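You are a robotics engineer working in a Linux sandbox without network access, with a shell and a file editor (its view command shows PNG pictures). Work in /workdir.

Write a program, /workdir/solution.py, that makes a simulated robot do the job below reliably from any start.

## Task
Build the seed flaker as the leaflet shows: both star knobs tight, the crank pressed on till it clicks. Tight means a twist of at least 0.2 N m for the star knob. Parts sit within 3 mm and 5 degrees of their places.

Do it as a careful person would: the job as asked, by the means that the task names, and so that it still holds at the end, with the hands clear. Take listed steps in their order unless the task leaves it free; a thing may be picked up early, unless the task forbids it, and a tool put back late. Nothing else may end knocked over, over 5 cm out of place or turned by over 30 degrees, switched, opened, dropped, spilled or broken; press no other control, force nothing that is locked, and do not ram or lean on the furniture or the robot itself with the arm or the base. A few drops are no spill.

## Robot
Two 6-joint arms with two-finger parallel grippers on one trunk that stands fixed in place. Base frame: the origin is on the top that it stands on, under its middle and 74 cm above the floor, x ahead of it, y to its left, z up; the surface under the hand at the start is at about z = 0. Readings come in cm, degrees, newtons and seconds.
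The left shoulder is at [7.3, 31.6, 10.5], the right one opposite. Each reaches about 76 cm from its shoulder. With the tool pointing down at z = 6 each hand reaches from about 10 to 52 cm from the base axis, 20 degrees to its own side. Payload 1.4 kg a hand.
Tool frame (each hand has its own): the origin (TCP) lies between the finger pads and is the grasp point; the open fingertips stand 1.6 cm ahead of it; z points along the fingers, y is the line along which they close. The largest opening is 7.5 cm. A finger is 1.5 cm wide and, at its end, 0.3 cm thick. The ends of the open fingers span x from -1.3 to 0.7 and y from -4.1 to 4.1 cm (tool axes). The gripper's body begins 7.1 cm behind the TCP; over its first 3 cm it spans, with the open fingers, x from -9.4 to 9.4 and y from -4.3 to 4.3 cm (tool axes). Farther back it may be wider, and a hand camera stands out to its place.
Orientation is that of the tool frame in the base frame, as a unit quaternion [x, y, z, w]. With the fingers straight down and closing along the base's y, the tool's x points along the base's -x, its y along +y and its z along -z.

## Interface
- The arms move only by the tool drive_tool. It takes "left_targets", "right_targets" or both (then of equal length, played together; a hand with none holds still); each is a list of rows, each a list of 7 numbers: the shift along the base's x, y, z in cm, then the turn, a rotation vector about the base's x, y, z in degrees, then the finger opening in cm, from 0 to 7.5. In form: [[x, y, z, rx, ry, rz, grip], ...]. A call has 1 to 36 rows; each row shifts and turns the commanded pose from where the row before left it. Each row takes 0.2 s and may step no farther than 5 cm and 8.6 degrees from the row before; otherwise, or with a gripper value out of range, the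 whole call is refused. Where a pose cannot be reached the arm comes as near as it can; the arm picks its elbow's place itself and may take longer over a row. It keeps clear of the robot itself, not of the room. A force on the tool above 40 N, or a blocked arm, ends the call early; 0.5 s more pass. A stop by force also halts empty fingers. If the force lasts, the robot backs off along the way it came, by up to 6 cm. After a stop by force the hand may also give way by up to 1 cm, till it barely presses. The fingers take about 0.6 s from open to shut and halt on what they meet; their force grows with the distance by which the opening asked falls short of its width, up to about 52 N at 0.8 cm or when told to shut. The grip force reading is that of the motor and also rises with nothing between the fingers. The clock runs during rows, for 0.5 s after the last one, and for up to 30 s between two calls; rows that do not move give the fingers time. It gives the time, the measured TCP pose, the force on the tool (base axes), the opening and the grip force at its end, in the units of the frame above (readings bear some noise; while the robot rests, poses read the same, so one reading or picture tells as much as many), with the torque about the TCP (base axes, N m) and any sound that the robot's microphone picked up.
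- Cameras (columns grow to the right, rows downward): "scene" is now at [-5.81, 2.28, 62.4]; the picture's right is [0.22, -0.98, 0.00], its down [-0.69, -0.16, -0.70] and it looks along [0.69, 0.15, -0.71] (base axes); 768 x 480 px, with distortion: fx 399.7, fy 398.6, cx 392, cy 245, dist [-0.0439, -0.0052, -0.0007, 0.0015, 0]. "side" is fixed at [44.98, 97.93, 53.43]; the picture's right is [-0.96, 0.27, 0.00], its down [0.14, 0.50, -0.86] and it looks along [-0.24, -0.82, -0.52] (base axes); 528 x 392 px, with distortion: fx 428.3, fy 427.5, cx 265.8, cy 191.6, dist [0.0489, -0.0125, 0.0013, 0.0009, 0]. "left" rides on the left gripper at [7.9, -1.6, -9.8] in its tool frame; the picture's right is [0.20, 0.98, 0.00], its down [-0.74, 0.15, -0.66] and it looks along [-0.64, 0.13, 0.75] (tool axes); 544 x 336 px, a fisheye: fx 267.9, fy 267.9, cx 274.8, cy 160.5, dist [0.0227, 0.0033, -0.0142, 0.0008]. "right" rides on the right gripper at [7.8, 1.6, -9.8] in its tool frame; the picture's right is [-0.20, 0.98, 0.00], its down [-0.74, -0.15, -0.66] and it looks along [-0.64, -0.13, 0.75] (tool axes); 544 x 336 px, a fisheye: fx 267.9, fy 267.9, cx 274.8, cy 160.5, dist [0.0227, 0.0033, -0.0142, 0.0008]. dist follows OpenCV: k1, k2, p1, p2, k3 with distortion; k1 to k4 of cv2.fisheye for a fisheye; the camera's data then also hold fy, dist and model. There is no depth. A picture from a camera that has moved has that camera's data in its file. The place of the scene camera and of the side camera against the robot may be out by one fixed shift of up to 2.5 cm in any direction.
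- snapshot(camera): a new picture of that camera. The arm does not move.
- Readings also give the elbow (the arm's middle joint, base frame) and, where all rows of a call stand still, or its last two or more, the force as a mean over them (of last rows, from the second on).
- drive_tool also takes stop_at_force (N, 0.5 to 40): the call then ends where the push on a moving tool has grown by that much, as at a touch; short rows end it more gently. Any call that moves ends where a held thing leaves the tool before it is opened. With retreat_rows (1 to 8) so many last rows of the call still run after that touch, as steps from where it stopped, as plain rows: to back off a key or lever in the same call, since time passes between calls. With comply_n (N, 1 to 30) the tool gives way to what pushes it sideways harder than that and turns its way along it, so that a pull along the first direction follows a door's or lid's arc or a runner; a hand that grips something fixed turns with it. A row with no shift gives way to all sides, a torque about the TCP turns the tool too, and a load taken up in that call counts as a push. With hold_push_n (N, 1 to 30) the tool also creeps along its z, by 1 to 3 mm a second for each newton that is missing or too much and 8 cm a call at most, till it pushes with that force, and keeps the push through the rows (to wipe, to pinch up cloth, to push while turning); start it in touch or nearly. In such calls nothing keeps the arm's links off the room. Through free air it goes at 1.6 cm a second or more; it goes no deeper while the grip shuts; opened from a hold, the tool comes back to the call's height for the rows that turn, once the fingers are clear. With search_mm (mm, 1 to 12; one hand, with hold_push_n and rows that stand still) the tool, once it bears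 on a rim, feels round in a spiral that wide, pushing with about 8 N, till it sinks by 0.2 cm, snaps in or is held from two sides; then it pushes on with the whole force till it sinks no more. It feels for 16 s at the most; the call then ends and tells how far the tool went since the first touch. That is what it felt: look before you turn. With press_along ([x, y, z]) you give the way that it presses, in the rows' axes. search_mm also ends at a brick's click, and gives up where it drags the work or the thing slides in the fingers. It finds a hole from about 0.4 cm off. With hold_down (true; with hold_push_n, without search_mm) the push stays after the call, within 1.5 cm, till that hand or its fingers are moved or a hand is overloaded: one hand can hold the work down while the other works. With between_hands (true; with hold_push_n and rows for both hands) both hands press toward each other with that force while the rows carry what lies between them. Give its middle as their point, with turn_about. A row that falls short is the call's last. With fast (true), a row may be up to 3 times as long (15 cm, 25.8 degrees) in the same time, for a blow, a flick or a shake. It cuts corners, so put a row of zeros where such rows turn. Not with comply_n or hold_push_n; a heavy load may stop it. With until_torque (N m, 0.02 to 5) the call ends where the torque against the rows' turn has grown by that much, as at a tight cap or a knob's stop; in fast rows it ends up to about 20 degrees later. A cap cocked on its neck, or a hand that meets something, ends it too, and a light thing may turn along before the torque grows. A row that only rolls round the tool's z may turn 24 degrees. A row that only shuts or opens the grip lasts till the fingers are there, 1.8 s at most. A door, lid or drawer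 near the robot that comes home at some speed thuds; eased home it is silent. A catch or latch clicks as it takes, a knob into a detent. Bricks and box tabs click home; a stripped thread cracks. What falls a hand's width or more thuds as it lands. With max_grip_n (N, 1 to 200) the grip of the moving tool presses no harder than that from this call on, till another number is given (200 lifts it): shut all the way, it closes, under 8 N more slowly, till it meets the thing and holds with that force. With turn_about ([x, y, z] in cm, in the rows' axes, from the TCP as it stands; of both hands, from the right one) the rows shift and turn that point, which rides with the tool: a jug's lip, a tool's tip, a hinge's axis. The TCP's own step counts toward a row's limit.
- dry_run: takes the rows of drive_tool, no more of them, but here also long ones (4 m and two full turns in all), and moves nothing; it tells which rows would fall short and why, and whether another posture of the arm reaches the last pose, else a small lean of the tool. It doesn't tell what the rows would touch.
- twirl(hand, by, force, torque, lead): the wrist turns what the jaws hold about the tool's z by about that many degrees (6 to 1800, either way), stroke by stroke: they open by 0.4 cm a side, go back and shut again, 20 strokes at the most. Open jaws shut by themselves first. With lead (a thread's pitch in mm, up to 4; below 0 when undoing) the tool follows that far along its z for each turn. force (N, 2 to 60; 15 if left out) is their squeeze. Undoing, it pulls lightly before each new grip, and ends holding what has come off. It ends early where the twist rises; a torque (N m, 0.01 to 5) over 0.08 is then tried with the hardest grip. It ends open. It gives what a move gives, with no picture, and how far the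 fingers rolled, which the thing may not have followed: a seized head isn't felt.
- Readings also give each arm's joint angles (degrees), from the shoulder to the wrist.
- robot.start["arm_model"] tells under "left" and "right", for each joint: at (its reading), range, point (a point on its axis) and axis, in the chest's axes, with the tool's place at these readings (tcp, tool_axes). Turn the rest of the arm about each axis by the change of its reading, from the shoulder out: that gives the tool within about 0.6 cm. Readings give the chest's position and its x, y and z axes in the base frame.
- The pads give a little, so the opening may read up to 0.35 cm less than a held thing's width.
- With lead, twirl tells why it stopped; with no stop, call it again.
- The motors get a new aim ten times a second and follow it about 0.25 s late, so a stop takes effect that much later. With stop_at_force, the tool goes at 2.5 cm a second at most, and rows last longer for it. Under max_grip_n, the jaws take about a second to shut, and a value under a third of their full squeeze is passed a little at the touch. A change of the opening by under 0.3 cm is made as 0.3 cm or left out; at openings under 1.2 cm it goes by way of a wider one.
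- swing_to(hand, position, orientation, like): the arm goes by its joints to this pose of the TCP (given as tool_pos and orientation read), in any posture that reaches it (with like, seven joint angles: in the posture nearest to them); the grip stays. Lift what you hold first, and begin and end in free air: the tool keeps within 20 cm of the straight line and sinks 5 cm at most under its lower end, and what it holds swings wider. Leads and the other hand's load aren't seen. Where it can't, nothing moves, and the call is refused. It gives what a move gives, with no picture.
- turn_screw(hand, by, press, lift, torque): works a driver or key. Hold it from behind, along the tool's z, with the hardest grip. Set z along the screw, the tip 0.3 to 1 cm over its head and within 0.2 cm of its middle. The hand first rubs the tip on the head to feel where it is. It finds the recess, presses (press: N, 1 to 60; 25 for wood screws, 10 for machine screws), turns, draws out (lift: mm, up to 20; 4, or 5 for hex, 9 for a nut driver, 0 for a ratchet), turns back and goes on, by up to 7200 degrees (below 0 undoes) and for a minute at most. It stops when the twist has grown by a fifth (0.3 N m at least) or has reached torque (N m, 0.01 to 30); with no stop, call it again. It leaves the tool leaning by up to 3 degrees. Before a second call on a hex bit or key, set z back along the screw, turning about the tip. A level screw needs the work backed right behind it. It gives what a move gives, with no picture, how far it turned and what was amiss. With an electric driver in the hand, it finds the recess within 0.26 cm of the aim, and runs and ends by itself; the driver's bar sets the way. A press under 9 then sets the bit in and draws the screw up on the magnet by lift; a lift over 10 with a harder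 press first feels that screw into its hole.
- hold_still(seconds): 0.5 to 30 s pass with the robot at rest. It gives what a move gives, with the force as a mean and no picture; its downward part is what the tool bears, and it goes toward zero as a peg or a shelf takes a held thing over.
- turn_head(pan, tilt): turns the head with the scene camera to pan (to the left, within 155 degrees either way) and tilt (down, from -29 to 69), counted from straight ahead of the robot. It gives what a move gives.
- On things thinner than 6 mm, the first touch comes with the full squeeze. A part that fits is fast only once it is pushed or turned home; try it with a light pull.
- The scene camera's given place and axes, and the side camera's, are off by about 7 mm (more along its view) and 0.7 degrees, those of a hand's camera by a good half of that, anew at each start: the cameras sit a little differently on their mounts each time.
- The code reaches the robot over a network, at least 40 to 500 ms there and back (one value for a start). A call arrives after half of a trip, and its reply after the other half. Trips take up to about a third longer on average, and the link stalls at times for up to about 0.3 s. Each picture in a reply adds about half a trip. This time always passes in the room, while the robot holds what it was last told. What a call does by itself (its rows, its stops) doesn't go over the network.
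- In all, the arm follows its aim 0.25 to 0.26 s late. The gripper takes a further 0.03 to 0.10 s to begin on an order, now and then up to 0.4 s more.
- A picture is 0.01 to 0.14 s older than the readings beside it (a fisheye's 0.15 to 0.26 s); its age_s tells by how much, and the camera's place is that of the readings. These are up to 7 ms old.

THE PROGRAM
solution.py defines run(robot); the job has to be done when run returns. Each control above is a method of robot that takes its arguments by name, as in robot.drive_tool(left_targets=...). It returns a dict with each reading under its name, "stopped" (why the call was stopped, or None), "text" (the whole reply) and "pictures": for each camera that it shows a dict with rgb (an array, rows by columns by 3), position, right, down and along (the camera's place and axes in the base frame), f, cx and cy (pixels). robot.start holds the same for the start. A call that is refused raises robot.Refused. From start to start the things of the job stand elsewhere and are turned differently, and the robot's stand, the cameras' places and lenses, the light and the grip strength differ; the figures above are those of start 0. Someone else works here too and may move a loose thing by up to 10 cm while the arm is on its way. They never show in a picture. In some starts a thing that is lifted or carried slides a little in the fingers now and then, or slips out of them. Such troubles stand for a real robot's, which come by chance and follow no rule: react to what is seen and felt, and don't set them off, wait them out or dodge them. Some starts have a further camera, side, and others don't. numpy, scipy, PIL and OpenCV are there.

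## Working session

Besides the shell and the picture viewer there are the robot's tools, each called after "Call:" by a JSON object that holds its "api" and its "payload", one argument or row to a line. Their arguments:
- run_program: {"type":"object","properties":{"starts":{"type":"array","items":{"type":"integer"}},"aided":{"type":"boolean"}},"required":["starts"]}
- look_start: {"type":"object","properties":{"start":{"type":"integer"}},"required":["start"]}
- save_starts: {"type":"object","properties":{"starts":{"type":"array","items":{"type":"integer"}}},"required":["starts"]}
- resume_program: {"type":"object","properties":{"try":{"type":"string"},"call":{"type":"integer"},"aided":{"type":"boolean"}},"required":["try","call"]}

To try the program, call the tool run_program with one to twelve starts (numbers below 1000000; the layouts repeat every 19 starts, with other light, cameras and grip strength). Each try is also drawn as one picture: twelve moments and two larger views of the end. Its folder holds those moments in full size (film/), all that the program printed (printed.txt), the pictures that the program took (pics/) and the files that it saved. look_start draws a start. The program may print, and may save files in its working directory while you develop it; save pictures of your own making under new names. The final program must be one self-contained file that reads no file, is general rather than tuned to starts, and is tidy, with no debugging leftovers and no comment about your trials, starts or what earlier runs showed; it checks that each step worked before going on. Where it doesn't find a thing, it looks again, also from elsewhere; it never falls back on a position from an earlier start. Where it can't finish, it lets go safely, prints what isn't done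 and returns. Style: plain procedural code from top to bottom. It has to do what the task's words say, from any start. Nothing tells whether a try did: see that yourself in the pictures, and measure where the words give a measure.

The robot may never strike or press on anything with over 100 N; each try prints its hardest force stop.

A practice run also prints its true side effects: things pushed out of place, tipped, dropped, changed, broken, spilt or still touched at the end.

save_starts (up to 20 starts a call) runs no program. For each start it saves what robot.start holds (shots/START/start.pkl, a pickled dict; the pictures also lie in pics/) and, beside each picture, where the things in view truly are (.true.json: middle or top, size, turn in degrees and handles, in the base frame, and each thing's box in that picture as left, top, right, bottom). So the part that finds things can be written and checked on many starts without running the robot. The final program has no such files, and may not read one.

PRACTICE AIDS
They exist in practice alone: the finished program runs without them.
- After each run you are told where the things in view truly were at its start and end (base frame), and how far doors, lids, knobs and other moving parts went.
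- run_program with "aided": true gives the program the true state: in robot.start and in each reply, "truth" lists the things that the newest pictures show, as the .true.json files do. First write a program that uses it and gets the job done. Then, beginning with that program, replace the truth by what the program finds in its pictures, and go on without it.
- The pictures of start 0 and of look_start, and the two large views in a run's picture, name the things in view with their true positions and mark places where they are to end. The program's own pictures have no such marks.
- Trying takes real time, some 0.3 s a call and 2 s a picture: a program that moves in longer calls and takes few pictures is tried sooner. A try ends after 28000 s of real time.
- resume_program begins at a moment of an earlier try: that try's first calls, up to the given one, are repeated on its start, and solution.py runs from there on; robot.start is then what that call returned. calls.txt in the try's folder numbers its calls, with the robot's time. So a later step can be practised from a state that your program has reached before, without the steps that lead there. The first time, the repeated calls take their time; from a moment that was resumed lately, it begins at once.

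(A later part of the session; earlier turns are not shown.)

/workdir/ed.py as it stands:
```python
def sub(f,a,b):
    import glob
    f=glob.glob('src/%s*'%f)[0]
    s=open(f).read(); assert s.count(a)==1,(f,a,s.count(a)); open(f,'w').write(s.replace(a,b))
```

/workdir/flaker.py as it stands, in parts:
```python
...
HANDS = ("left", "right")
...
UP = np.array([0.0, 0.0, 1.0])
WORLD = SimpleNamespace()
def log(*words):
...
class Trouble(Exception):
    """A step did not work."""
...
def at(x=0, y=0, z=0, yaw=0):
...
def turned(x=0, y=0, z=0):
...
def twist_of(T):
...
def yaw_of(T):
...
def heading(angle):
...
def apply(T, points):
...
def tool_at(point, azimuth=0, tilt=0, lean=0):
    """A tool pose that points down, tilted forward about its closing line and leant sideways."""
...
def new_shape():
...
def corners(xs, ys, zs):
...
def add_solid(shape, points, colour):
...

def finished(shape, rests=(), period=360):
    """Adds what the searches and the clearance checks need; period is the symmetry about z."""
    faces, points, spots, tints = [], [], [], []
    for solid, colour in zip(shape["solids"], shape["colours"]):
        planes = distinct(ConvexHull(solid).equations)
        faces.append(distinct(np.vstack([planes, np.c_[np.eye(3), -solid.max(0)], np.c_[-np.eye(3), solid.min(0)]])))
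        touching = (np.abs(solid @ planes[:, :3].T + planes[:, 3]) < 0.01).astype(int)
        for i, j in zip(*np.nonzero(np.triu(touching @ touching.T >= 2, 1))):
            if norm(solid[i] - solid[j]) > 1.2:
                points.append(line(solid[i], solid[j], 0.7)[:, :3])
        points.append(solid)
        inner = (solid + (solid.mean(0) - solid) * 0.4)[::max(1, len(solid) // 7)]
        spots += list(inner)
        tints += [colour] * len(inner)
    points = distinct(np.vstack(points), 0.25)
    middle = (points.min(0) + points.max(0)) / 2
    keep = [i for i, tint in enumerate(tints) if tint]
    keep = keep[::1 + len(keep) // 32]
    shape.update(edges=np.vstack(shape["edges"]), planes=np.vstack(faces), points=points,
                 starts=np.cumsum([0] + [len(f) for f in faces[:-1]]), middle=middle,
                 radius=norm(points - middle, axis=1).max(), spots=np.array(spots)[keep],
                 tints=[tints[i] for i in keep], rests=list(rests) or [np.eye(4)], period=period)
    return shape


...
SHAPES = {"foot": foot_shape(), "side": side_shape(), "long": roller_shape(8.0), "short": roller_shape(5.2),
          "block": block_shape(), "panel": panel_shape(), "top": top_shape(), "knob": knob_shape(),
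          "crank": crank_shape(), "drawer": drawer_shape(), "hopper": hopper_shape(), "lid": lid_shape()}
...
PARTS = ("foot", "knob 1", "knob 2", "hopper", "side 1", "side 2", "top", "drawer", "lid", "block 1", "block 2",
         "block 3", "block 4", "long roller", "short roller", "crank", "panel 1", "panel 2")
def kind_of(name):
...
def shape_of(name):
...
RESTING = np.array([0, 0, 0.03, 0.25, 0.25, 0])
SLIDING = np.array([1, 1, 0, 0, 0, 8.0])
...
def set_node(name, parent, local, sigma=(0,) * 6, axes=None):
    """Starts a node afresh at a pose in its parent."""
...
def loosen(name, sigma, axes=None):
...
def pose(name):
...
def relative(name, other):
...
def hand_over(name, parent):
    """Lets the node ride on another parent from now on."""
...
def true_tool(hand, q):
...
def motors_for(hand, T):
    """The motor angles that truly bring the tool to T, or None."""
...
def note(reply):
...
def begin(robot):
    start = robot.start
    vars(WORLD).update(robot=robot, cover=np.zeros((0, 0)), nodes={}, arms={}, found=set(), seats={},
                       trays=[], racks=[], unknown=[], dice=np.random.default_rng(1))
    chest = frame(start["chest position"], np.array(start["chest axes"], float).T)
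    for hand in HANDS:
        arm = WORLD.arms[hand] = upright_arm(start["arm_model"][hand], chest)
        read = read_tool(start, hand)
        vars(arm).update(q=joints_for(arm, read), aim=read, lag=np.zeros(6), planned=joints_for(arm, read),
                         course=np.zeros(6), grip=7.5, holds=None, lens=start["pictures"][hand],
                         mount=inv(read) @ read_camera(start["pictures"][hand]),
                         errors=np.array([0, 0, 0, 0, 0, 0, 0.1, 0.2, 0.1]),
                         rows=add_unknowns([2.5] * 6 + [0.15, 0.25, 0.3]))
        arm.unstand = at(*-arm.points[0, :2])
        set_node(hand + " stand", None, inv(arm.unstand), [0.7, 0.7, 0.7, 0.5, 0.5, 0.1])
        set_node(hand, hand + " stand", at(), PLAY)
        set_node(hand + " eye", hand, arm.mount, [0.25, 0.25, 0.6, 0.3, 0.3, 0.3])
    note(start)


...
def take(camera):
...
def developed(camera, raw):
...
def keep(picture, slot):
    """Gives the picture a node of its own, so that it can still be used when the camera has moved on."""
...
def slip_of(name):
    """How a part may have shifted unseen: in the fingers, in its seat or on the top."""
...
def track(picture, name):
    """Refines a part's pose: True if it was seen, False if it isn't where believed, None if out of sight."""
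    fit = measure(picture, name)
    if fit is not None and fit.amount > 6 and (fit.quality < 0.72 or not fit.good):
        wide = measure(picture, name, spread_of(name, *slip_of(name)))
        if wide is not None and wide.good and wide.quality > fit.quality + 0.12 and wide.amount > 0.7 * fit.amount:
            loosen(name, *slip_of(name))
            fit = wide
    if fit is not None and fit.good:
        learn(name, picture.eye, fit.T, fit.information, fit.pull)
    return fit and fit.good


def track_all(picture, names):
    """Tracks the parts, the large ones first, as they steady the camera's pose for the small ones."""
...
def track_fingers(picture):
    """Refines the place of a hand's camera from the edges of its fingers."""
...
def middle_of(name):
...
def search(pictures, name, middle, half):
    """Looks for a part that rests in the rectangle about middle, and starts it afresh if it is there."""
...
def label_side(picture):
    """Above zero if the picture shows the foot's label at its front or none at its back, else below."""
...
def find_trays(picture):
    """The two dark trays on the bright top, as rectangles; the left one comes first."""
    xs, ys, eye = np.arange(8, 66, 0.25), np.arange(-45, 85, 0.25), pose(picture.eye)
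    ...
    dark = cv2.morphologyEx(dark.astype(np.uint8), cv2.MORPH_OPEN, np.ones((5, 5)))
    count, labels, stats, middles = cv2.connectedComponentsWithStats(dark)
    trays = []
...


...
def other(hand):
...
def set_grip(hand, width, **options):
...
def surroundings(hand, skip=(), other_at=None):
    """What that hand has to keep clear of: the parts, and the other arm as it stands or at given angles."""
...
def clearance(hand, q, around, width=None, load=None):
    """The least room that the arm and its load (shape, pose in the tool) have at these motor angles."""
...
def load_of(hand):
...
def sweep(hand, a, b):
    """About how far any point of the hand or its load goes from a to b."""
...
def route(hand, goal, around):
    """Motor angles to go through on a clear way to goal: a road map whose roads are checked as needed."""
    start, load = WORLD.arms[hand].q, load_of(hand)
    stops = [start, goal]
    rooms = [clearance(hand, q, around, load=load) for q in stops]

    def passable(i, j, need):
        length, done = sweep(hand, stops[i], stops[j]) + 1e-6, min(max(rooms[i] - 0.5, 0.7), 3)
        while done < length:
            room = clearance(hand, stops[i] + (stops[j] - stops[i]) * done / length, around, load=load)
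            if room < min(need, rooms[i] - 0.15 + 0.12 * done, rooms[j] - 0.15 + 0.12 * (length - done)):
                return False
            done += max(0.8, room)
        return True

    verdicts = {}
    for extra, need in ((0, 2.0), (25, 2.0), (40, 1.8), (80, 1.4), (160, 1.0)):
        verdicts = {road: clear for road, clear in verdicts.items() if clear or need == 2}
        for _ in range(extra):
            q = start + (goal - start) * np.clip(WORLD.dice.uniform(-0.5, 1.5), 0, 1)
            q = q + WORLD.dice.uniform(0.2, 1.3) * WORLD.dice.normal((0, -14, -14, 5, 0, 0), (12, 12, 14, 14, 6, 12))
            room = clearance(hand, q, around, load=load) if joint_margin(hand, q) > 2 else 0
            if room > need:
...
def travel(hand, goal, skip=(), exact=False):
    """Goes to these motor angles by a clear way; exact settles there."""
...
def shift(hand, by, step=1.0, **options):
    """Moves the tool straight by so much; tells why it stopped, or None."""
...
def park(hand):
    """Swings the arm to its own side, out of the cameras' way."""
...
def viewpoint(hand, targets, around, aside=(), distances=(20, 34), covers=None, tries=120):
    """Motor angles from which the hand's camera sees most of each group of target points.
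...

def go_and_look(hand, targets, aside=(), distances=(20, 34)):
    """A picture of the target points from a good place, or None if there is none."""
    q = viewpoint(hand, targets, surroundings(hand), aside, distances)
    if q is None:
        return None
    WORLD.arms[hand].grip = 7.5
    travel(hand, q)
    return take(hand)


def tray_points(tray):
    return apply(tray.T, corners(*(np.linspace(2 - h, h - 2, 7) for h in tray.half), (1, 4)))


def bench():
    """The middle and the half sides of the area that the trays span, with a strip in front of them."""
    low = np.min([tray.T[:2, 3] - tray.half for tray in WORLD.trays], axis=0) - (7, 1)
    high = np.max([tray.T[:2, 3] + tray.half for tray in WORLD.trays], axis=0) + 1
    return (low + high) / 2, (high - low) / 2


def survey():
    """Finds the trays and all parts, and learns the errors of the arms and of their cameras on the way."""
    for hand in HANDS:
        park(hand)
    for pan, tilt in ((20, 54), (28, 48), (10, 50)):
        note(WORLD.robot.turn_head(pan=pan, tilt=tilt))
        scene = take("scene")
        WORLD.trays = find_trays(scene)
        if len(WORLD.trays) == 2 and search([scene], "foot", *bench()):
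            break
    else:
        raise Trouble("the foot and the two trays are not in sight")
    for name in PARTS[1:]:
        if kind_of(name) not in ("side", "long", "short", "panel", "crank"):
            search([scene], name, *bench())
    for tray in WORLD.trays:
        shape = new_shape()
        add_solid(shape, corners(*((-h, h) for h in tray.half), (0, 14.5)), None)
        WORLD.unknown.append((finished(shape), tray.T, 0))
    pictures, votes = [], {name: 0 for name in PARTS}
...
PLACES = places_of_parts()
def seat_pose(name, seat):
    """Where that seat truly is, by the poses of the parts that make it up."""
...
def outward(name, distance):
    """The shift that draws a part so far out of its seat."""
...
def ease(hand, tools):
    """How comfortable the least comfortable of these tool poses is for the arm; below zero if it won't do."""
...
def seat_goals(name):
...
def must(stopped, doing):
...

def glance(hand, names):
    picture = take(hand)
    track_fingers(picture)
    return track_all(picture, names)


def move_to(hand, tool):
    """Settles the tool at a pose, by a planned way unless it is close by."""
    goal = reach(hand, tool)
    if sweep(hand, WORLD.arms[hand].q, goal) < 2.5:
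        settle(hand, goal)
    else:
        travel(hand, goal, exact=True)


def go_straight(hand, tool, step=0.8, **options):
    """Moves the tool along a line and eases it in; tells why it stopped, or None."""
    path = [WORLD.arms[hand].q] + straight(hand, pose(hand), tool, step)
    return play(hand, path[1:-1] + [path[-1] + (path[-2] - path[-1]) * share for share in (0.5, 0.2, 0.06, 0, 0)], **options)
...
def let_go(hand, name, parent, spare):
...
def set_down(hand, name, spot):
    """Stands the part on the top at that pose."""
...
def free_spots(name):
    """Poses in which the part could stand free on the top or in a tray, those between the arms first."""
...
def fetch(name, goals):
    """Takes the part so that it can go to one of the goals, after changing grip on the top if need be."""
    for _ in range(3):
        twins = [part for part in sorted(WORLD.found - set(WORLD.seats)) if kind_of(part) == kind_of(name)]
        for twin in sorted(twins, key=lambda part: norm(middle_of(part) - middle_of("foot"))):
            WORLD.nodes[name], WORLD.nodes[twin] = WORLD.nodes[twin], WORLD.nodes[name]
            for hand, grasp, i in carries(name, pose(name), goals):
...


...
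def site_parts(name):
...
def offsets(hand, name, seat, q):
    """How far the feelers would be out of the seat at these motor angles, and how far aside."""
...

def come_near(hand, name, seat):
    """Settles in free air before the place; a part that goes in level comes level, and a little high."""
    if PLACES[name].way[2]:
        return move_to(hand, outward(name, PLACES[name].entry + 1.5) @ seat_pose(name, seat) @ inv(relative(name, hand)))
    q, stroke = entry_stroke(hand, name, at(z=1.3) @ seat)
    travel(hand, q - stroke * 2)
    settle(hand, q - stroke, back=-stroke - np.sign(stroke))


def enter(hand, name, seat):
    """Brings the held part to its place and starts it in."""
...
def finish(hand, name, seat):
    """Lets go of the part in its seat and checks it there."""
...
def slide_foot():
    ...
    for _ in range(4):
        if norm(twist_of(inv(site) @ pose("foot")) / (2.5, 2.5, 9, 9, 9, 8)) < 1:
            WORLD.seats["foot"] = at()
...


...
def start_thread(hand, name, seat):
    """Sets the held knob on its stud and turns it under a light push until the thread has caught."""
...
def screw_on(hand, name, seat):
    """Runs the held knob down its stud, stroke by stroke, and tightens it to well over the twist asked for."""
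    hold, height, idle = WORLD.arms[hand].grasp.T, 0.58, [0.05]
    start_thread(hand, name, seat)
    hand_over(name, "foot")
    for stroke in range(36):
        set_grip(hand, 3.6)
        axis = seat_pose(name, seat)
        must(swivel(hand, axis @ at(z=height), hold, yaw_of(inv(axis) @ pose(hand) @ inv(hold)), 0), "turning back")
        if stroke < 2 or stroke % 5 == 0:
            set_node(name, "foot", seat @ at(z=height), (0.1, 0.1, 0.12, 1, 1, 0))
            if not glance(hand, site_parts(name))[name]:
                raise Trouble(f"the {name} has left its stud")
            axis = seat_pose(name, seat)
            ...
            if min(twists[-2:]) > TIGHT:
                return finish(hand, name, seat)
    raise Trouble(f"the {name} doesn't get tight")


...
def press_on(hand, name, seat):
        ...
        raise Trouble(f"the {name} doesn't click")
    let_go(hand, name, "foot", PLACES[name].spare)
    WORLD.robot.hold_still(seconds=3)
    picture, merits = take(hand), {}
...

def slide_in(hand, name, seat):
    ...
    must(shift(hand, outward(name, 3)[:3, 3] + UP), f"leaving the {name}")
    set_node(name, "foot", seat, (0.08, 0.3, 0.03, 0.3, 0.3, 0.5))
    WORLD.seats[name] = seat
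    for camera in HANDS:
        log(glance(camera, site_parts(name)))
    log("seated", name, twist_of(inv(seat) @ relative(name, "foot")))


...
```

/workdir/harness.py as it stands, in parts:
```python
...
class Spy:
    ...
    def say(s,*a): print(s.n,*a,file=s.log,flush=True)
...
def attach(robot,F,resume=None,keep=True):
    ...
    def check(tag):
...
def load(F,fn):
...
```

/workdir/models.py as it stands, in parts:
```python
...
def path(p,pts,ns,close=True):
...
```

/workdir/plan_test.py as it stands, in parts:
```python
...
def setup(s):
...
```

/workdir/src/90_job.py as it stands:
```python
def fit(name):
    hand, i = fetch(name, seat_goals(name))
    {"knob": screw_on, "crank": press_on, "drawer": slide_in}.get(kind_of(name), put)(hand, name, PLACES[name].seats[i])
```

```bash
cd /workdir; cat > t9.py <<'E'
from plan_test import *
for s in range(19):
    setup(s);tr=find_trays(developed('scene',WORLD.robot.start['pictures']['scene']))
    print(s,twist_of(pose('foot'))[[0,1,5]].round(),WORLD.arms['left'].points[0].round(1),[(t.T[:2,3].round(1).tolist(),round(yaw_of(t.T)),t.half.round(1).tolist()) for t in tr], 'gap %.1f..%.1f'%(tr[1].T[1,3]+tr[1].half[1],tr[0].T[1,3]-tr[0].half[1]) if len(tr)==2 else '',pose('side 1')[:2,3],pose('hopper')[:2,3])
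E
python3 t9.py
```

```text
0 [41. 20. 85.] [ 6.  30.   6.4] [([38.1, 51.6], 2, [15.6, 18.1]), ([39.4, -12.9], 1, [15.8, 17.2])] gap 4.3..33.5 [44.5 45.5] [ 49.7 -21.7]
1 [ 40.  27. -74.] [ 6.  30.   6.4] [([36.1, 52.3], 4, [15.1, 14.0]), ([38.6, -6.9], 1, [15.2, 16.5])] gap 9.6..38.3 [43.  51.4] [ 44.3 -16.4]
2 [40. 17. 80.] [ 6.  30.   6.4] [([35.8, 50.0], 0, [15.4, 16.7]), ([36.4, -16.6], 0, [15.6, 20.3])] gap 3.7..33.3 [43.3 45.8] [ 45.1 -24.7]
3 [  41.   26. -145.] [ 6.  30.   6.4] [([36.9, 53.2], 1, [15.6, 15.5]), ([37.4, -9.0], 0, [15.6, 16.9])] gap 7.9..37.7 [43.9 50.4] [ 46.  -18.1]
4 [40. 23. 81.] [ 6.  30.   6.4] [([37.1, 51.8], 1, [15.4, 14.4]), ([37.8, -8.1], 0, [15.4, 16.8])] gap 8.7..37.5 [43.6 50.4] [ 46.  -17.5]
5 [  41.   15. -165.] [ 6.  30.   6.4] [([35.5, 47.9], 1, [15.5, 13.9]), ([35.7, -12.5], -1, [15.6, 16.8])] gap 4.4..34.0 [43.4 45.9] [ 48.3 -21.1]
6 [  33.   28. -175.] [ 6.  30.   6.4] [([32.4, 50.4], 0, [14.8, 14.3]), ([32.4, -8.0], 0, [15.6, 16.9])] gap 8.9..36.0 [39.2 48.3] [ 42.1 -15.9]
7 [  40.   24. -174.] [ 6.  30.   6.4] [([34.6, 47.4], 30, [14.5, 12.8]), ([37.4, -7.1], 0, [16.1, 17.6])] gap 10.4..34.6 [43.9 51.3] [ 49.4 -15.9]
8 [  35.   23. -108.] [ 6.  30.   6.4] [([32.7, 53.6], 4, [15.7, 14.7]), ([34.1, -5.9], 0, [15.8, 17.1])] gap 11.2..38.9 [38.7 49.2] [ 45.  -18.6]
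9 [39. 22. 95.] [ 6.  30.   6.4] [([38.4, 48.6], 4, [15.9, 14.7]), ([39.6, -12.9], 0, [15.8, 17.1])] gap 4.2..33.8 [43.5 45.8] [ 47.6 -21.2]
10 [ 41.  18. 106.] [ 6.  30.   6.4] [([36.6, 47.0], 8, [16.0, 14.2]), ([38.1, -13.5], 0, [15.8, 18.2])] gap 4.7..32.9 [42.9 44.7] [ 49.  -23.5]
11 [ 36.  22. -97.] [ 6.  30.   6.4] [([36.0, 48.0], 0, [15.4, 14.4]), ([37.5, -12.6], 0, [15.7, 18.3])] gap 5.7..33.5 [43.1 43.9] [ 48.3 -26.5]
12 [ 41.  19. -86.] [ 6.  30.   6.4] [([38.1, 48.0], 0, [15.3, 14.9]), ([39.0, -10.9], 0, [15.4, 16.8])] gap 5.9..33.0 [43.9 43.4] [ 46.  -22.5]
13 [ 38.  22. 179.] [ 6.  30.   6.4] [([36.6, 48.6], 0, [15.3, 14.6]), ([36.6, -13.0], -1, [15.7, 17.9])] gap 4.9..34.0 [44.5 45.5] [ 44.5 -25.7]
14 [41. 26. 19.] [ 6.  30.   6.4] [([35.5, 49.8], 21, [15.7, 16.5]), ([38.5, -8.5], 0, [16.0, 17.2])] gap 8.7..33.2 [44.5 50.5] [ 50.  -18.1]
15 [ 36.  25. 128.] [ 6.  30.   6.4] [([33.3, 53.8], -1, [14.6, 14.7]), ([32.4, -7.3], 0, [15.3, 16.9])] gap 9.7..39.2 [39.1 50.3] [ 42.  -20.1]
16 [  39.   22. -102.] [ 6.  30.   6.4] [([37.8, 49.0], 0, [15.7, 15.0]), ([36.9, -12.9], -1, [15.9, 17.0])] gap 4.1..34.0 [44.3 45.9] [ 46.  -22.5]
17 [  39.   31. -102.] [ 6.  30.   6.4] [([36.1, 58.2], 0, [15.3, 13.4]), ([35.9, -1.9], 0, [15.6, 17.1])] gap 15.2..44.8 [44.5 55.5] [ 47.6 -15.3]
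18 [ 36.  24. -70.] [ 6.  30.   6.4] [([33.3, 47.9], -2, [13.4, 10.2]), ([31.6, -5.8], -1, [15.2, 16.5])] gap 10.7..37.7 [38.7 48.6] [ 41.  -17.5]
```

```bash
cd /workdir; cat > t9.py <<'E'
import pickle,harness,flaker as F,time
from flaker import *
n0,st=pickle.load(open('runs/033_start0/ck_lid.pkl','rb'));vars(WORLD).update(st)
h='left';ar=surroundings(h);q=WORLD.arms[h].q
place = WORLD.arms[h].points[0] * (1, 1, 0) + heading(112) * 42 + 17 * UP
g=motors_for(h, tool_at(place, 112, 25));print(q,g,clearance(h,q,ar),clearance(h,g,ar),WORLD.arms[h].width)
print([round(clearance(h,q+(g-q)*s,ar),1) for s in np.linspace(0,1,40)])
for i in range(4):
    t=time.time()
    try: print(len(route(h,g,ar)),time.time()-t)
    except Trouble: print('fail',time.time()-t)
E
python3 t9.py
```

```text
[ 26.78 -20.92  97.17  63.58  77.49 -21.56] [-113.     21.9    68.38   61.93   93.16   -4.42] 0.7166865076158899 3.533140901239733 3.12
[np.float64(0.7), np.float64(0.6), np.float64(0.6), np.float64(0.5), np.float64(0.5), np.float64(0.4), np.float64(0.4), np.float64(0.5), np.float64(1.0), np.float64(1.5), np.float64(1.9), np.float64(2.2), np.float64(2.5), np.float64(2.6), np.float64(2.6), np.float64(2.7), np.float64(2.7), np.float64(2.5), np.float64(2.2), np.float64(1.8), np.float64(1.4), np.float64(1.2), np.float64(1.4), np.float64(1.5), np.float64(1.3), np.float64(-0.1), np.float64(-0.1), np.float64(0.1), np.float64(0.4), np.float64(0.6), np.float64(0.8), np.float64(1.1), np.float64(1.4), np.float64(1.7), np.float64(1.9), np.float64(2.2), np.float64(2.6), np.float64(2.9), np.float64(3.2), np.float64(3.5)]
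fail 0.3162410259246826
fail 0.3364720344543457
fail 0.3656280040740967
fail 0.3710038661956787
```

```bash
cd /workdir; python3 - <<'E'
from ed import sub
# planner
sub('50','''    start, load = WORLD.arms[hand].q, load_of(hand)
    stops = [start, goal]
    rooms = [clearance(hand, q, around, load=load) for q in stops]

    def passable(i, j, need):
        length, done = sweep(hand, stops[i], stops[j]) + 1e-6, min(max(rooms[i] - 0.5, 0.7), 3)
        while done < length:
            room = clearance(hand, stops[i] + (stops[j] - stops[i]) * done / length, around, load=load)
            if room < min(need, rooms[i] - 0.15 + 0.12 * done, rooms[j] - 0.15 + 0.12 * (length - done)):
                return False
            done += max(0.8, room)
        return True

    verdicts = {}
    for extra, need in ((0, 2.0), (25, 2.0), (40, 1.8), (80, 1.4), (160, 1.0)):
        verdicts = {road: clear for road, clear in verdicts.items() if clear or need == 2}
        for _ in range(extra):
            q = start + (goal - start) * np.clip(WORLD.dice.uniform(-0.5, 1.5), 0, 1)
            q = q + WORLD.dice.uniform(0.2, 1.3) * WORLD.dice.normal((0, -14, -14, 5, 0, 0), (12, 12, 14, 14, 6, 12))
            room''','''    start, load, dice = WORLD.arms[hand].q, load_of(hand), WORLD.dice
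    stops = [start, goal]
    rooms = [clearance(hand, q, around, load=load) for q in stops]

    def passable(i, j, need):
        length, done = sweep(hand, stops[i], stops[j]) + 1e-6, min(max(rooms[i] - 0.5, 0.7), 3)
        while done < length:
            room = clearance(hand, stops[i] + (stops[j] - stops[i]) * done / length, around, load=load)
            ease_off = 0.12 * (need - 1) * np.array([done, length - done]) - 0.3 / need
            if room < min(need, *(np.array([rooms[i], rooms[j]]) + ease_off)):
                return False
            done += max(0.8, room)
        return True

    verdicts = {}
    for extra, need in ((0, 2.0), (25, 2.0), (40, 1.8), (80, 1.4), (160, 1.0)):
        verdicts = {road: clear for road, clear in verdicts.items() if clear or need == 2}
        for i in range(extra):
            if i % 4:
                q = start + (goal - start) * np.clip(dice.uniform(-0.5, 1.5), 0, 1)
                q = q + dice.uniform(0.2, 1.3) * dice.normal((0, -14, -14, 5, 0, 0), (12, 12, 14, 14, 6, 12))
            else:
                away = dice.uniform(0, 8, 2)
                q = motors_for(hand, at(z=away[0]) @ true_tool(hand, stops[i % 8 // 4]) @ at(z=-away[1] * (i % 3 > 0)))
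            room''')
# trays
s=open('src/40_vision.py').read()
a=s.index('    count, labels, stats, middles = cv2.connectedComponentsWithStats(dark)')
s=s[:a]+'''    count, labels, stats, _ = cv2.connectedComponentsWithStats(dark)
    trays = []
    for i in sorted(range(1, count), key=lambda i: -stats[i, cv2.CC_STAT_AREA]):
        counts = (labels == i).sum(0), (labels == i).sum(1)
        ends = np.array([ticks[n > 0.4 * n.max()][[0, -1]] for ticks, n in zip((xs, ys), counts)])
        size = ends[:, 1] - ends[:, 0]
        if len(trays) < 2 and 18 < size.min() and size.max() < 45:
            trays.append(SimpleNamespace(T=at(*ends.mean(1)), half=size / 2 + 0.2))
    return sorted(trays, key=lambda tray: -tray.T[1, 3])
'''
open('src/40_vision.py','w').write(s)
s=open('src/60_looking.py').read()
a=s.index('def go_and_look')
s=s[:a]+'''def go_and_look(hand, targets, aside=(), distances=(20, 34)):
    """A picture of the target points from a good place, or None if there is none."""
    q = viewpoint(hand, targets, surroundings(hand), aside, distances)
    if q is None:
        return None
    WORLD.arms[hand].grip = 7.5
    travel(hand, q)
    return take(hand)


def area_points(middle, half):
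    return corners(*(np.linspace(m + 2 - h, m + h - 2, 7) for m, h in zip(middle, half)), (1, 4))


def keep_off(middle, half, height):
    """Keeps the arms out of a box in which parts may stand unseen."""
    shape = new_shape()
    add_solid(shape, corners(*((-h, h) for h in half), (0, height)), None)
    WORLD.unknown.append((finished(shape), at(*middle), 0))


def bench():
    """The middle and the half sides of the area that the trays span, with a strip in front of them."""
    low = np.min([tray.T[:2, 3] - tray.half for tray in WORLD.trays], axis=0) - (7, 1)
    high = np.max([tray.T[:2, 3] + tray.half for tray in WORLD.trays], axis=0) + 1
    return (low + high) / 2, (high - low) / 2


def survey():
    """Finds the trays and all parts, and learns the errors of the arms and of their cameras on the way."""
    WORLD.found, WORLD.unknown = set(), []
    for hand in HANDS:
        park(hand)
    for pan, tilt in ((20, 54), (28, 48), (10, 50)):
        note(WORLD.robot.turn_head(pan=pan, tilt=tilt))
        scene = take("scene")
        WORLD.trays = find_trays(scene)
        if len(WORLD.trays) == 2 and search([scene], "foot", *bench()):
            break
    else:
        raise Trouble("the foot and the two trays are not in sight")
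    for name in PARTS[1:]:
        if kind_of(name) not in ("side", "long", "short", "panel", "crank"):
            search([scene], name, *bench())
    for tray in WORLD.trays:
        keep_off(tray.T[:2, 3], tray.half, 14.5)
    pictures, votes = [], {name: 0 for name in PARTS}
    for hand, tray in zip(HANDS, WORLD.trays):
        foot, places = apply(pose("foot"), SHAPES["foot"]["edges"][::8, :3]) + 0.1 * UP, []
        for targets in ([[foot]] if hand == "left" else []) + [[area_points(tray.T[:2, 3], tray.half)]] * 3:
            picture = go_and_look(hand, targets, places, (26, 42))
            if picture is not None:
                track_fingers(picture)
                for name, seen in track_all(picture, WORLD.found).items():
                    votes[name] += {True: 1, False: -1, None: 0}[seen]
                places.append(pose(picture.eye)[:3, 3])
                pictures.append(keep(picture, len(pictures)))
        if hand == "left":
            park(hand)
    WORLD.unknown = []
    for tray in WORLD.trays:
        tray.T = at(*(pose(scene.eye) @ inv(scene.taken_from) @ tray.T)[:2, 3])
    WORLD.found -= {name for name in PARTS if votes[name] <= 0}
    for name in PARTS:
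        if name not in WORLD.found:
            log("search", name, search(pictures + [scene], name, *bench()))
    if "foot" not in WORLD.found:
        raise Trouble("the foot is not in sight")
    vote = sum(label_side(picture) for picture in pictures + [scene])
    log("label", vote, votes)
    if vote < 0:
        set_node("foot", None, pose("foot") @ turned(z=180), RESTING + SLIDING * 0.2)
    WORLD.racks = [middle_of(name) for name in WORLD.found if kind_of(name) in ("side", "panel", "long", "short", "top")]


def look_for(name):
    """Searches for a part with the hands' cameras: first round where it was last, then all over the top."""
    middle, half = bench()
    areas = [(middle_of(name)[:2], (12, 12))] if name in WORLD.nodes else []
    areas += [(middle + half * (0, share), half * (1, 0.4)) for share in (-0.66, 0.66, 0)]
    riders = set(WORLD.seats) - {name} if name == "foot" else set()
    before, tall = pose(name) if name in WORLD.nodes else at(), np.ptp(shape_of(name)["points"][:, 2]) + 1.5
    for middle, half in areas:
        hand = min(HANDS, key=lambda hand: norm(WORLD.arms[hand].points[0, :2] - middle) + 99 * bool(WORLD.arms[hand].holds))
        pictures, places = [], []
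        for _ in range(3):
            keep_off(middle, half, tall)
            picture = go_and_look(hand, [area_points(middle, half)], places, (22, 40))
            WORLD.unknown = []
            if picture is None:
                continue
            track_all(picture, WORLD.found - riders)
            places.append(pose(picture.eye)[:3, 3])
            pictures.append(keep(picture, len(pictures)))
            WORLD.found -= riders
            found = len(pictures) > 1 and search(pictures, name, middle, half)
            WORLD.found |= riders
            log("look for", name, middle, found, found and twist_of(pose(name)))
            if found:
                if name == "foot" and abs(yaw_of(inv(before) @ pose(name))) > 90:
                    set_node(name, None, pose(name) @ turned(z=180), RESTING + SLIDING * 0.2)
                return
    raise Trouble(f"the {name} is nowhere to be seen")
'''
open('src/60_looking.py','w').write(s)

s=open('src/80_handling.py').read()
a=s.index('def finish')
s=s[:a]+'''def check_seat(hand, name, seat):
    """Looks at a part that was just let go in its seat, and fails unless it sits there."""
    set_node(name, "foot", inv(pose("foot")) @ seat_pose(name, seat), (0.05, 0.05, 0.05, 0.3, 0.3, 0.5))
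    loosen("foot", SLIDING * 0.03)
    seen = [glance(camera, site_parts(name))[name] for camera in HANDS]
    places = [pose(camera + " eye")[:3, 3] for camera in HANDS]
    while not any(seen) and len(seen) < 4:
        picture = go_and_look(hand, [apply(pose(name), shape_of(name)["edges"][::3, :3])], places, (16, 28))
        seen.append(picture and track_all(picture, site_parts(name))[name])
        places.append(pose(hand + " eye")[:3, 3])
    miss = twist_of(inv(seat_pose(name, seat)) @ pose(name))
    log("seated", name, seen, miss, twist_of(inv(seat) @ relative(name, "foot")))
    if False in seen and not any(seen):
        WORLD.found.discard(name)
        raise Trouble(f"the {name} has left its place")
    if norm(miss[:3]) > 0.3:
        raise Trouble(f"the {name} doesn't sit right")
    WORLD.seats[name] = seat


def put(hand, name, seat):
    """Puts the held part into its seat and lets go."""
    spot, arm = PLACES[name], WORLD.arms[hand]
    enter(hand, name, seat)
    for beyond in (0.4, 1.0):
        goal = outward(name, spot.short or -beyond) @ seat_pose(name, seat) @ inv(relative(name, hand))
        must(go_straight(hand, goal, 0.5), f"putting in the {name}")
        if offsets(hand, name, seat, arm.q)[0] > 1.6 * spot.short + 0.2:
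            loosen(name, (0.1, 0.1, 0.2, 1, 1, 1))
            for camera in HANDS:
                glance(camera, site_parts(name))
        out, across = offsets(hand, name, seat, arm.q)
        log("home", name, "%.2f" % out, across.mean(0) * 10)
        if out < 1.6 * spot.short + 0.2:
            let_go(hand, name, "foot", spot.spare)
            return check_seat(hand, name, seat)
    raise Trouble(f"the {name} sticks on its way in")
'''
open('src/80_handling.py','w').write(s)
sub('80','''    """Takes the part so that it can go to one of the goals, after changing grip on the top if need be."""
    for _ in range(3):
''','''    """Takes the part so that it can go to one of the goals, after changing grip on the top if need be."""
    if name not in WORLD.found:
        look_for(name)
    for _ in range(3):
''')
sub('80','''def glance(hand, names):
    picture = take(hand)
    track_fingers(picture)
    return track_all(picture, names)
''','''def glance(hand, names):
    picture = take(hand)
    track_fingers(picture)
    return track_all(picture, names)


def is_held(hand):
    """Whether the part is still between the fingers; if it has slid there, its new pose is taken in."""
    arm = WORLD.arms[hand]
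    if abs(arm.width - arm.grasp.width) > max(0.6, 0.3 * arm.grasp.width) or arm.width < 0.05:
        return False
    picture = take(hand)
    for _ in range(3):
        loosen(arm.holds, *slip_of(arm.holds))
        if track(picture, arm.holds):
            return True
    return arm.width > 0.25
''')
sub('80','''    come_near(hand, name, seat)
    log(glance(hand, site_parts(name)))
''','''    come_near(hand, name, seat)
    seen = glance(hand, site_parts(name))
    if not seen[name] and not is_held(hand):
        raise Trouble(f"the {name} has slipped out")
    if seen["foot"] is False and not any(seen[part] for part in set(WORLD.seats) & set(seen)):
        WORLD.found.discard("foot")
        raise Trouble("the foot isn't where it was")
''')
sub('85','''        if norm(twist_of(inv(site) @ pose("foot"))''','''        if "foot" not in WORLD.found:
            look_for("foot")
        if norm(twist_of(inv(site) @ pose("foot"))''')
sub('86','return finish(hand, name, seat)','''let_go(hand, name, "foot", PLACES[name].spare)
                return check_seat(hand, name, seat)''')
sub('86','''    hold, height, idle = WORLD.arms[hand].grasp.T, 0.58, [0.05]
    start_thread(hand, name, seat)
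    hand_over(name, "foot")
    for stroke in range(36):''','''    hold, height, idle = WORLD.arms[hand].grasp.T, 0.58, [0.05]
    if WORLD.arms[hand].holds:
        start_thread(hand, name, seat)
        hand_over(name, "foot")
        WORLD.arms[hand].holds, WORLD.threaded[name] = None, (hand, seat)
    else:
        WORLD.arms[hand].grip, height = 3.6, 0.3
        move_to(hand, at(z=3.5) @ seat_pose(name, seat) @ hold)
        glance(hand, site_parts(name))
        must(go_straight(hand, at(z=height) @ seat_pose(name, seat) @ hold), f"reaching for the {name}")
    for stroke in range(36):''')
sub('86','''                raise Trouble(f"the {name} has left its stud")''','''                loosen(name, *slip_of(name))
                if not glance(other(hand), site_parts(name))[name] and not glance(hand, [name])[name]:
                    del WORLD.threaded[name]
                    WORLD.found.discard(name)
                    raise Trouble(f"the {name} has left its stud")''')
sub('30','seats={},','seats={}, threaded={},')
sub('87','''    set_node(name, "foot", seat, (0.08, 0.3, 0.03, 0.3, 0.3, 0.5))
    WORLD.seats[name] = seat
    for camera in HANDS:
        log(glance(camera, site_parts(name)))
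    log("seated", name, twist_of(inv(seat) @ relative(name, "foot")))
''','''    check_seat(hand, name, seat)
''')
open('src/90_job.py','w').write('''# ----------------------------------------------------------------------------------------- the job

ORDER = ("side 1", "side 2", "short roller", "long roller", "block 1", "block 2", "block 3", "block 4",
         "panel 1", "panel 2", "top", "knob 1", "knob 2", "crank", "drawer", "hopper", "lid")


def put_aside(hand):
    """Stands what the hand holds on a free spot."""
    name, hold = WORLD.arms[hand].holds, inv(relative(WORLD.arms[hand].holds, hand))
    for spots in free_spots(name):
        for spot in spots:
            if ease(hand, [spot @ hold, at(z=3) @ spot @ hold]) > 0 and clearance(
                    hand, motors_for(hand, spot @ hold), surroundings(hand, other_at=[]), 7.5) > 0.1:
                return set_down(hand, name, spot)
    raise Trouble(f"there is no spot for the {name}")


def held_for(name):
    """The hand that already holds the part and a seat that it can reach so, or None."""
    for hand in (hand for hand in HANDS if WORLD.arms[hand].holds == name):
        hold = inv(relative(name, hand))
        comfort = [ease(hand, [T @ hold for T in goal]) if clearance(
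            hand, motors_for(hand, goal[0] @ hold), surroundings(hand, other_at=[])) > 0 else -1
            if ease(hand, [goal[0] @ hold]) > 0 else -1 for goal in seat_goals(name)]
        if max(comfort) > 0:
            return hand, int(np.argmax(comfort))
        put_aside(hand)
    return None


def fit(name):
    if "foot" not in WORLD.found:
        look_for("foot")
    if name in WORLD.threaded:
        hand, seat = WORLD.threaded[name]
    else:
        hand, i = held_for(name) or fetch(name, seat_goals(name))
        seat = PLACES[name].seats[i]
    WORLD.arms[hand].seat = seat
    {"knob": screw_on, "crank": press_on, "drawer": slide_in}.get(kind_of(name), put)(hand, name, seat)


def recover():
    """Draws the hands clear after a mishap, and finds out whether they still hold their parts."""
    WORLD.unknown = []
    for hand in HANDS:
        arm = WORLD.arms[hand]
        name, away = arm.holds, 3 * UP
        if name == "foot":
            let_go(hand, name, None, 1.0)
        elif name and not is_held(hand):
            hand_over(name, None)
            WORLD.found.discard(name)
            arm.holds, arm.lag = None, arm.empty_lag
        elif name:
            out, across = offsets(hand, name, arm.seat, arm.q)
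            if np.abs(across).max() < 1 and out < PLACES[name].entry + 1:
                away = outward(name, PLACES[name].entry + 1.5 - out)[:3, 3]
        if arm.holds is None and arm.grip == 0:
            set_grip(hand, arm.width + 1.2)
        if clearance(hand, arm.q, surroundings(hand), load=load_of(hand)) < 1:
            shift(hand, away, 0.6)
    for hand in HANDS:
        if WORLD.arms[hand].holds is None:
            park(hand)


def persist(step, *arguments, tries=6):
    """Does a step, and tries it again after a mishap."""
    for attempt in range(tries):
        try:
            if attempt:
                recover()
            return step(*arguments)
        except (Trouble, WORLD.robot.Refused) as trouble:
            log("TROUBLE", trouble)
            if attempt == tries - 1:
                raise Trouble(trouble) from None


def clear_away():
    for hand in HANDS:
        if WORLD.arms[hand].holds:
            put_aside(hand)
    for hand in HANDS:
        park(hand)


def run(robot):
    begin(robot)
    try:
        persist(survey, tries=3)
        persist(slide_foot)
        for name in ORDER:
            persist(fit, name)
    except Trouble as trouble:
        print(f"Gave up: {trouble}. Not fitted: {', '.join(name for name in ORDER if name not in WORLD.seats)}.")
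    try:
        persist(clear_away, tries=3)
    except Trouble as trouble:
        print(f"The hands are not clear: {trouble}.")
''')
sub('90','''        comfort = [ease(hand, [T @ hold for T in goal]) if clearance(
            hand, motors_for(hand, goal[0] @ hold), surroundings(hand, other_at=[])) > 0 else -1
            if ease(hand, [goal[0] @ hold]) > 0 else -1 for goal in seat_goals(name)]
''','''        comfort = [ease(hand, [T @ hold for T in goal]) for goal in seat_goals(name)]
''')
sub('30','course=np.zeros(6), grip=7.5, holds=None,','course=np.zeros(6), grip=7.5, holds=None, seat=at(),')
E
cat > full <<'E'
#!/bin/bash
# writes the logging full-run wrapper as solution.py, with a frozen copy of the code
cd /workdir; python3 build.py; mkdir -p frozen; n=f$(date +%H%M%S); cp flaker.py frozen/$n.py
cat > solution.py <<F
import os;os.environ.setdefault('OMP_NUM_THREADS','1');os.environ.setdefault('OPENBLAS_NUM_THREADS','1')
import sys;sys.path[:0]=['/workdir','/workdir/frozen']
import harness,$n as F
def run(robot): harness.full(robot,F)
F
E
chmod +x full; cat >> harness.py <<'E'
def full(robot,F,resume=None):
    """Runs the job with logs, and a checkpoint after each step and each mishap."""
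    import traceback
    cv2.setNumThreads(1)
    r=attach(robot,F,resume);per=F.persist;rec=F.recover;c0=time.process_time()
    def persist(step,*a,**k):
        if resume and (step is F.survey or (a and a[0] in F.WORLD.seats) or (step is F.slide_foot and 'foot' in F.WORLD.seats)): return
        per(step,*a,**k);r.check(a[0] if a else step.__name__)
        r.say('TIME wall %.0f robot %.0f cpu %.0f'%(time.time()-r.t0,r.tr,time.process_time()-c0))
    def recover():
        r.check('t%d'%r.n);rec()
    F.persist=persist;F.recover=recover
    if resume: F.begin=lambda r:None
    try: F.run(r)
    except Exception: print(traceback.format_exc()[-600:]);r.check('crash');r.say('TROUBLE crash',traceback.format_exc()[-300:].replace('\n',' '))
    print(r.n,'calls, wall %.0f cpu %.0f'%(time.time()-r.t0,time.process_time()-c0))
E
./full; python3 t9.py; export OMP_NUM_THREADS=1 OPENBLAS_NUM_THREADS=1;  (python3 plan_test.py '(7,9,11,13)' > /tmp/a & python3 plan_test.py 'range(14,19)' > /tmp/b; wait); cat /tmp/a /tmp/b | sort -n
```

```text
[ 26.78 -20.92  97.17  63.58  77.49 -21.56] [-113.     21.9    68.38   61.93   93.16   -4.42] 0.7166865076158899 3.533140901239733 3.12
[np.float64(0.7), np.float64(0.6), np.float64(0.6), np.float64(0.5), np.float64(0.5), np.float64(0.4), np.float64(0.4), np.float64(0.5), np.float64(1.0), np.float64(1.5), np.float64(1.9), np.float64(2.2), np.float64(2.5), np.float64(2.6), np.float64(2.6), np.float64(2.7), np.float64(2.7), np.float64(2.5), np.float64(2.2), np.float64(1.8), np.float64(1.4), np.float64(1.2), np.float64(1.4), np.float64(1.5), np.float64(1.3), np.float64(-0.1), np.float64(-0.1), np.float64(0.1), np.float64(0.4), np.float64(0.6), np.float64(0.8), np.float64(1.1), np.float64(1.4), np.float64(1.7), np.float64(1.9), np.float64(2.2), np.float64(2.6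), np.float64(2.9), np.float64(3.2), np.float64(3.5)]
3 1.2710492610931396
3 0.9274947643280029
3 1.0218043327331543
3 1.1219360828399658
7 trays 1
9 trays 1
11 trays 1
13 trays 1
14 trays 1
15 trays 1
16 trays 1
17 trays 1
18 trays 1
```

Call:
{"api": "run_program", "payload": {
  "starts": [1,6,14,17]
}}

```text
start 1: the program ran to its end; ended at 485 s after 157 calls; force stops 0; side effects: none; picture: runs/034_start1/film.png
truly, at the start (base frame, cm): flaker foot middle [39.5, 26.9, 1.3], turned -74.0 degrees; flaker side middle [43.0, 51.4, 7.0], turned -86.0 degrees; guard panel middle [39.8, 60.9, 3.4], turned -86.0 degrees; bearing block middle [31.6, 49.1, 1.9], turned -86.0 degrees; bearing block middle [25.7, 48.7, 1.9], turned -86.0 degrees; flaker side middle [43.4, 44.1, 7.0], turned 94.0 degrees; guard panel middle [45.3, 61.3, 3.4], turned -86.0 degrees; bearing block middle [32.0, 43.3, 1.9], turned -86.0 degrees; bearing block middle [26.0, 42.9, 1.9], turned -86.0 degrees; long roller middle [26.5, 0.6, 2.0], turned 0.0 degrees; short roller middle [33.2, 2.0, 2.0], turned 0.0 degrees; flaker top middle [28.4, 59.4, 1.9], turned -86.0 degrees; seed hopper middle [44.3, -16.4, 3.9], turned -109.0 degrees; hopper lid middle [34.8, -17.0, 2.1], turned -90.0 degrees; flake drawer middle [44.4, -6.0, 2.2], turned -90.0 degrees; star knob middle [26.0, -12.5, 1.2], turned -90.0 degrees
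truly, at the end (base frame, cm): flaker foot middle [31.2, 22.8, 1.3], turned -66.0 degrees; flaker side middle [29.6, 26.5, 7.6], turned -66.0 degrees; guard panel middle [40.2, 53.9, 3.4], turned -90.0 degrees; bearing block middle [31.2, 42.5, 1.9], turned -90.0 degrees; bearing block middle [25.2, 42.5, 1.9], turned -90.0 degrees; flaker side middle [32.9, 19.1, 7.6], turned 114.0 degrees; guard panel middle [45.7, 54.1, 3.4], turned -90.0 degrees; bearing block middle [31.3, 36.8, 1.9], turned -90.0 degrees; bearing block middle [25.3, 36.7, 1.9], turned -90.0 degrees; long roller middle [30.3, 20.9, 9.0], turned 24.0 degrees; short roller middle [32.8, 23.4, 9.0], turned -156.0 degrees; flaker top middle [28.8, 53.2, 1.9], turned -91.0 degrees; seed hopper middle [44.3, -16.4, 3.9], turned -109.0 degrees; hopper lid middle [34.8, -17.0, 2.1], turned -90.0 degrees; flake drawer middle [44.4, -6.0, 2.2], turned -90.0 degrees; star knob middle [26.0, -12.5, 1.2], turned -90.0 degrees
Gave up: no hand can bring the long roller to its place. Not fitted: long roller, block 1, block 2, block 3, block 4, panel 1, panel 2, top, knob 1, knob 2, crank, drawer, hopper, lid.
157 calls, wall 516 cpu 122

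start 6: the program ran to its end; ended at 48 s after 30 calls; force stops 0; side effects: none; picture: runs/034_start6/film.png
truly, at the start (base frame, cm): flaker foot middle [33.0, 27.6, 1.3], turned -175.0 degrees; flaker side middle [39.2, 48.3, 7.0], turned -91.0 degrees; guard panel middle [36.9, 58.1, 3.4], turned -91.0 degrees; bearing block middle [27.7, 47.0, 1.9], turned -91.0 degrees; bearing block middle [21.7, 47.1, 1.9], turned -91.0 degrees; flaker side middle [39.1, 41.8, 7.0], turned 89.0 degrees; guard panel middle [42.4, 58.0, 3.4], turned -91.0 degrees; bearing block middle [27.5, 41.2, 1.9], turned -91.0 degrees; bearing block middle [21.5, 41.3, 1.9], turned -91.0 degrees; long roller middle [21.5, 0.6, 2.0], turned 0.0 degrees; short roller middle [28.2, 2.0, 2.0], turned 0.0 degrees; flaker top middle [25.4, 57.6, 1.9], turned -91.0 degrees; seed hopper middle [42.1, -15.9, 3.9], turned -19.0 degrees; hopper lid middle [29.8, -17.0, 2.1], turned -90.0 degrees; flake drawer middle [39.4, -6.0, 2.2], turned -90.0 degrees; star knob middle [21.0, -12.5, 1.2], turned -90.0 degrees
truly, at the end (base frame, cm): flaker foot middle [33.0, 27.6, 1.3], turned -175.0 degrees; flaker side middle [39.2, 48.3, 7.0], turned -91.0 degrees; guard panel middle [36.9, 58.1, 3.4], turned -91.0 degrees; bearing block middle [27.7, 47.0, 1.9], turned -91.0 degrees; bearing block middle [21.7, 47.1, 1.9], turned -91.0 degrees; flaker side middle [39.1, 41.8, 7.0], turned 89.0 degrees; guard panel middle [42.4, 58.0, 3.4], turned -91.0 degrees; bearing block middle [27.5, 41.2, 1.9], turned -91.0 degrees; bearing block middle [21.5, 41.3, 1.9], turned -91.0 degrees; long roller middle [21.5, 0.6, 2.0], turned 0.0 degrees; short roller middle [28.2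, 2.0, 2.0], turned 0.0 degrees; flaker top middle [25.4, 57.6, 1.9], turned -91.0 degrees; seed hopper middle [42.1, -15.9, 3.9], turned -19.0 degrees; hopper lid middle [29.8, -17.0, 2.1], turned -90.0 degrees; flake drawer middle [39.4, -6.0, 2.2], turned -90.0 degrees; star knob middle [21.0, -12.5, 1.2], turned -90.0 degrees
Gave up: the foot and the two trays are not in sight. Not fitted: side 1, side 2, short roller, long roller, block 1, block 2, block 3, block 4, panel 1, panel 2, top, knob 1, knob 2, crank, drawer, hopper, lid.
30 calls, wall 38 cpu 2

start 14: the program ran to its end; ended at 37 s after 30 calls; force stops 0; side effects: none; picture: runs/034_start14/film.png
truly, at the start (base frame, cm): flaker foot middle [41.1, 25.5, 1.3], turned 19.0 degrees; flaker side middle [44.5, 50.5, 7.0], turned -90.0 degrees; guard panel middle [42.0, 60.2, 3.4], turned -90.0 degrees; bearing block middle [33.0, 49.0, 1.9], turned -90.0 degrees; bearing block middle [27.0, 49.0, 1.9], turned -90.0 degrees; flaker side middle [44.5, 44.0, 7.0], turned 90.0 degrees; guard panel middle [47.5, 60.2, 3.4], turned -90.0 degrees; bearing block middle [33.0, 43.2, 1.9], turned -90.0 degrees; bearing block middle [27.0, 43.2, 1.9], turned -90.0 degrees; long roller middle [26.5, 0.6, 2.0], turned 0.0 degrees; short roller middle [33.2, 2.0, 2.0], turned 0.0 degrees; flaker top middle [30.5, 59.5, 1.9], turned -90.0 degrees; seed hopper middle [50.0, -18.1, 4.0], turned -48.0 degrees; hopper lid middle [34.8, -17.0, 2.1], turned -90.0 degrees; flake drawer middle [44.4, -6.0, 2.2], turned -90.0 degrees; star knob middle [26.0, -12.5, 1.2], turned -90.0 degrees
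truly, at the end (base frame, cm): flaker foot middle [41.1, 25.5, 1.3], turned 19.0 degrees; flaker side middle [44.5, 50.5, 7.0], turned -90.0 degrees; guard panel middle [42.0, 60.2, 3.4], turned -90.0 degrees; bearing block middle [33.0, 49.0, 1.9], turned -90.0 degrees; bearing block middle [27.0, 49.0, 1.9], turned -90.0 degrees; flaker side middle [44.5, 44.0, 7.0], turned 90.0 degrees; guard panel middle [47.5, 60.2, 3.4], turned -90.0 degrees; bearing block middle [33.0, 43.2, 1.9], turned -90.0 degrees; bearing block middle [27.0, 43.2, 1.9], turned -90.0 degrees; long roller middle [26.5, 0.6, 2.0], turned 0.0 degrees; short roller middle [33.2, 2.0, 2.0], turned 0.0 degrees; flaker top middle [30.5, 59.5, 1.9], turned -90.0 degrees; seed hopper middle [50.0, -18.1, 4.0], turned -48.0 degrees; hopper lid middle [34.8, -17.0, 2.1], turned -90.0 degrees; flake drawer middle [44.4, -6.0, 2.2], turned -90.0 degrees; star knob middle [26.0, -12.5, 1.2], turned -90.0 degrees
Gave up: the foot and the two trays are not in sight. Not fitted: side 1, side 2, short roller, long roller, block 1, block 2, block 3, block 4, panel 1, panel 2, top, knob 1, knob 2, crank, drawer, hopper, lid.
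30 calls, wall 31 cpu 3

start 17: the program ran to its end; ended at 47 s after 32 calls; force stops 0; side effects: none; picture: runs/034_start17/film.png
truly, at the start (base frame, cm): flaker foot middle [39.1, 31.0, 1.3], turned -102.0 degrees; flaker side middle [44.5, 55.5, 7.0], turned -90.0 degrees; guard panel middle [42.0, 65.2, 3.4], turned -90.0 degrees; bearing block middle [33.0, 54.0, 1.9], turned -90.0 degrees; bearing block middle [27.0, 54.0, 1.9], turned -90.0 degrees; flaker side middle [44.5, 49.0, 7.0], turned 90.0 degrees; guard panel middle [47.5, 65.2, 3.4], turned -90.0 degrees; bearing block middle [33.0, 48.2, 1.9], turned -90.0 degrees; bearing block middle [27.0, 48.2, 1.9], turned -90.0 degrees; long roller middle [26.5, 5.6, 2.0], turned 0.0 degrees; short roller middle [33.2, 7.0, 2.0], turned 0.0 degrees; flaker top middle [30.5, 64.5, 1.9], turned -90.0 degrees; seed hopper middle [47.6, -15.3, 3.9], turned 63.0 degrees; hopper lid middle [34.8, -12.0, 2.1], turned -90.0 degrees; flake drawer middle [44.4, -1.0, 2.2], turned -90.0 degrees; star knob middle [26.0, -7.5, 1.2], turned -90.0 degrees
truly, at the end (base frame, cm): flaker foot middle [39.1, 31.0, 1.3], turned -102.0 degrees; flaker side middle [44.5, 55.5, 7.0], turned -90.0 degrees; guard panel middle [42.0, 65.2, 3.4], turned -90.0 degrees; bearing block middle [33.0, 54.0, 1.9], turned -90.0 degrees; bearing block middle [27.0, 54.0, 1.9], turned -90.0 degrees; flaker side middle [44.5, 49.0, 7.0], turned 90.0 degrees; guard panel middle [47.5, 65.2, 3.4], turned -90.0 degrees; bearing block middle [33.0, 48.2, 1.9], turned -90.0 degrees; bearing block middle [27.0, 48.2, 1.9], turned -90.0 degrees; long roller middle [26.5, 5.6, 2.0], turned 0.0 degrees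; short roller middle [33.2, 7.0, 2.0], turned 0.0 degrees; flaker top middle [30.5, 64.5, 1.9], turned -90.0 degrees; seed hopper middle [47.6, -15.3, 3.9], turned 63.0 degrees; hopper lid middle [34.8, -12.0, 2.1], turned -90.0 degrees; flake drawer middle [44.4, -1.0, 2.2], turned -90.0 degrees; star knob middle [26.0, -7.5, 1.2], turned -90.0 degrees
Gave up: the foot and the two trays are not in sight. Not fitted: side 1, side 2, short roller, long roller, block 1, block 2, block 3, block 4, panel 1, panel 2, top, knob 1, knob 2, crank, drawer, hopper, lid.
32 calls, wall 37 cpu 3
```

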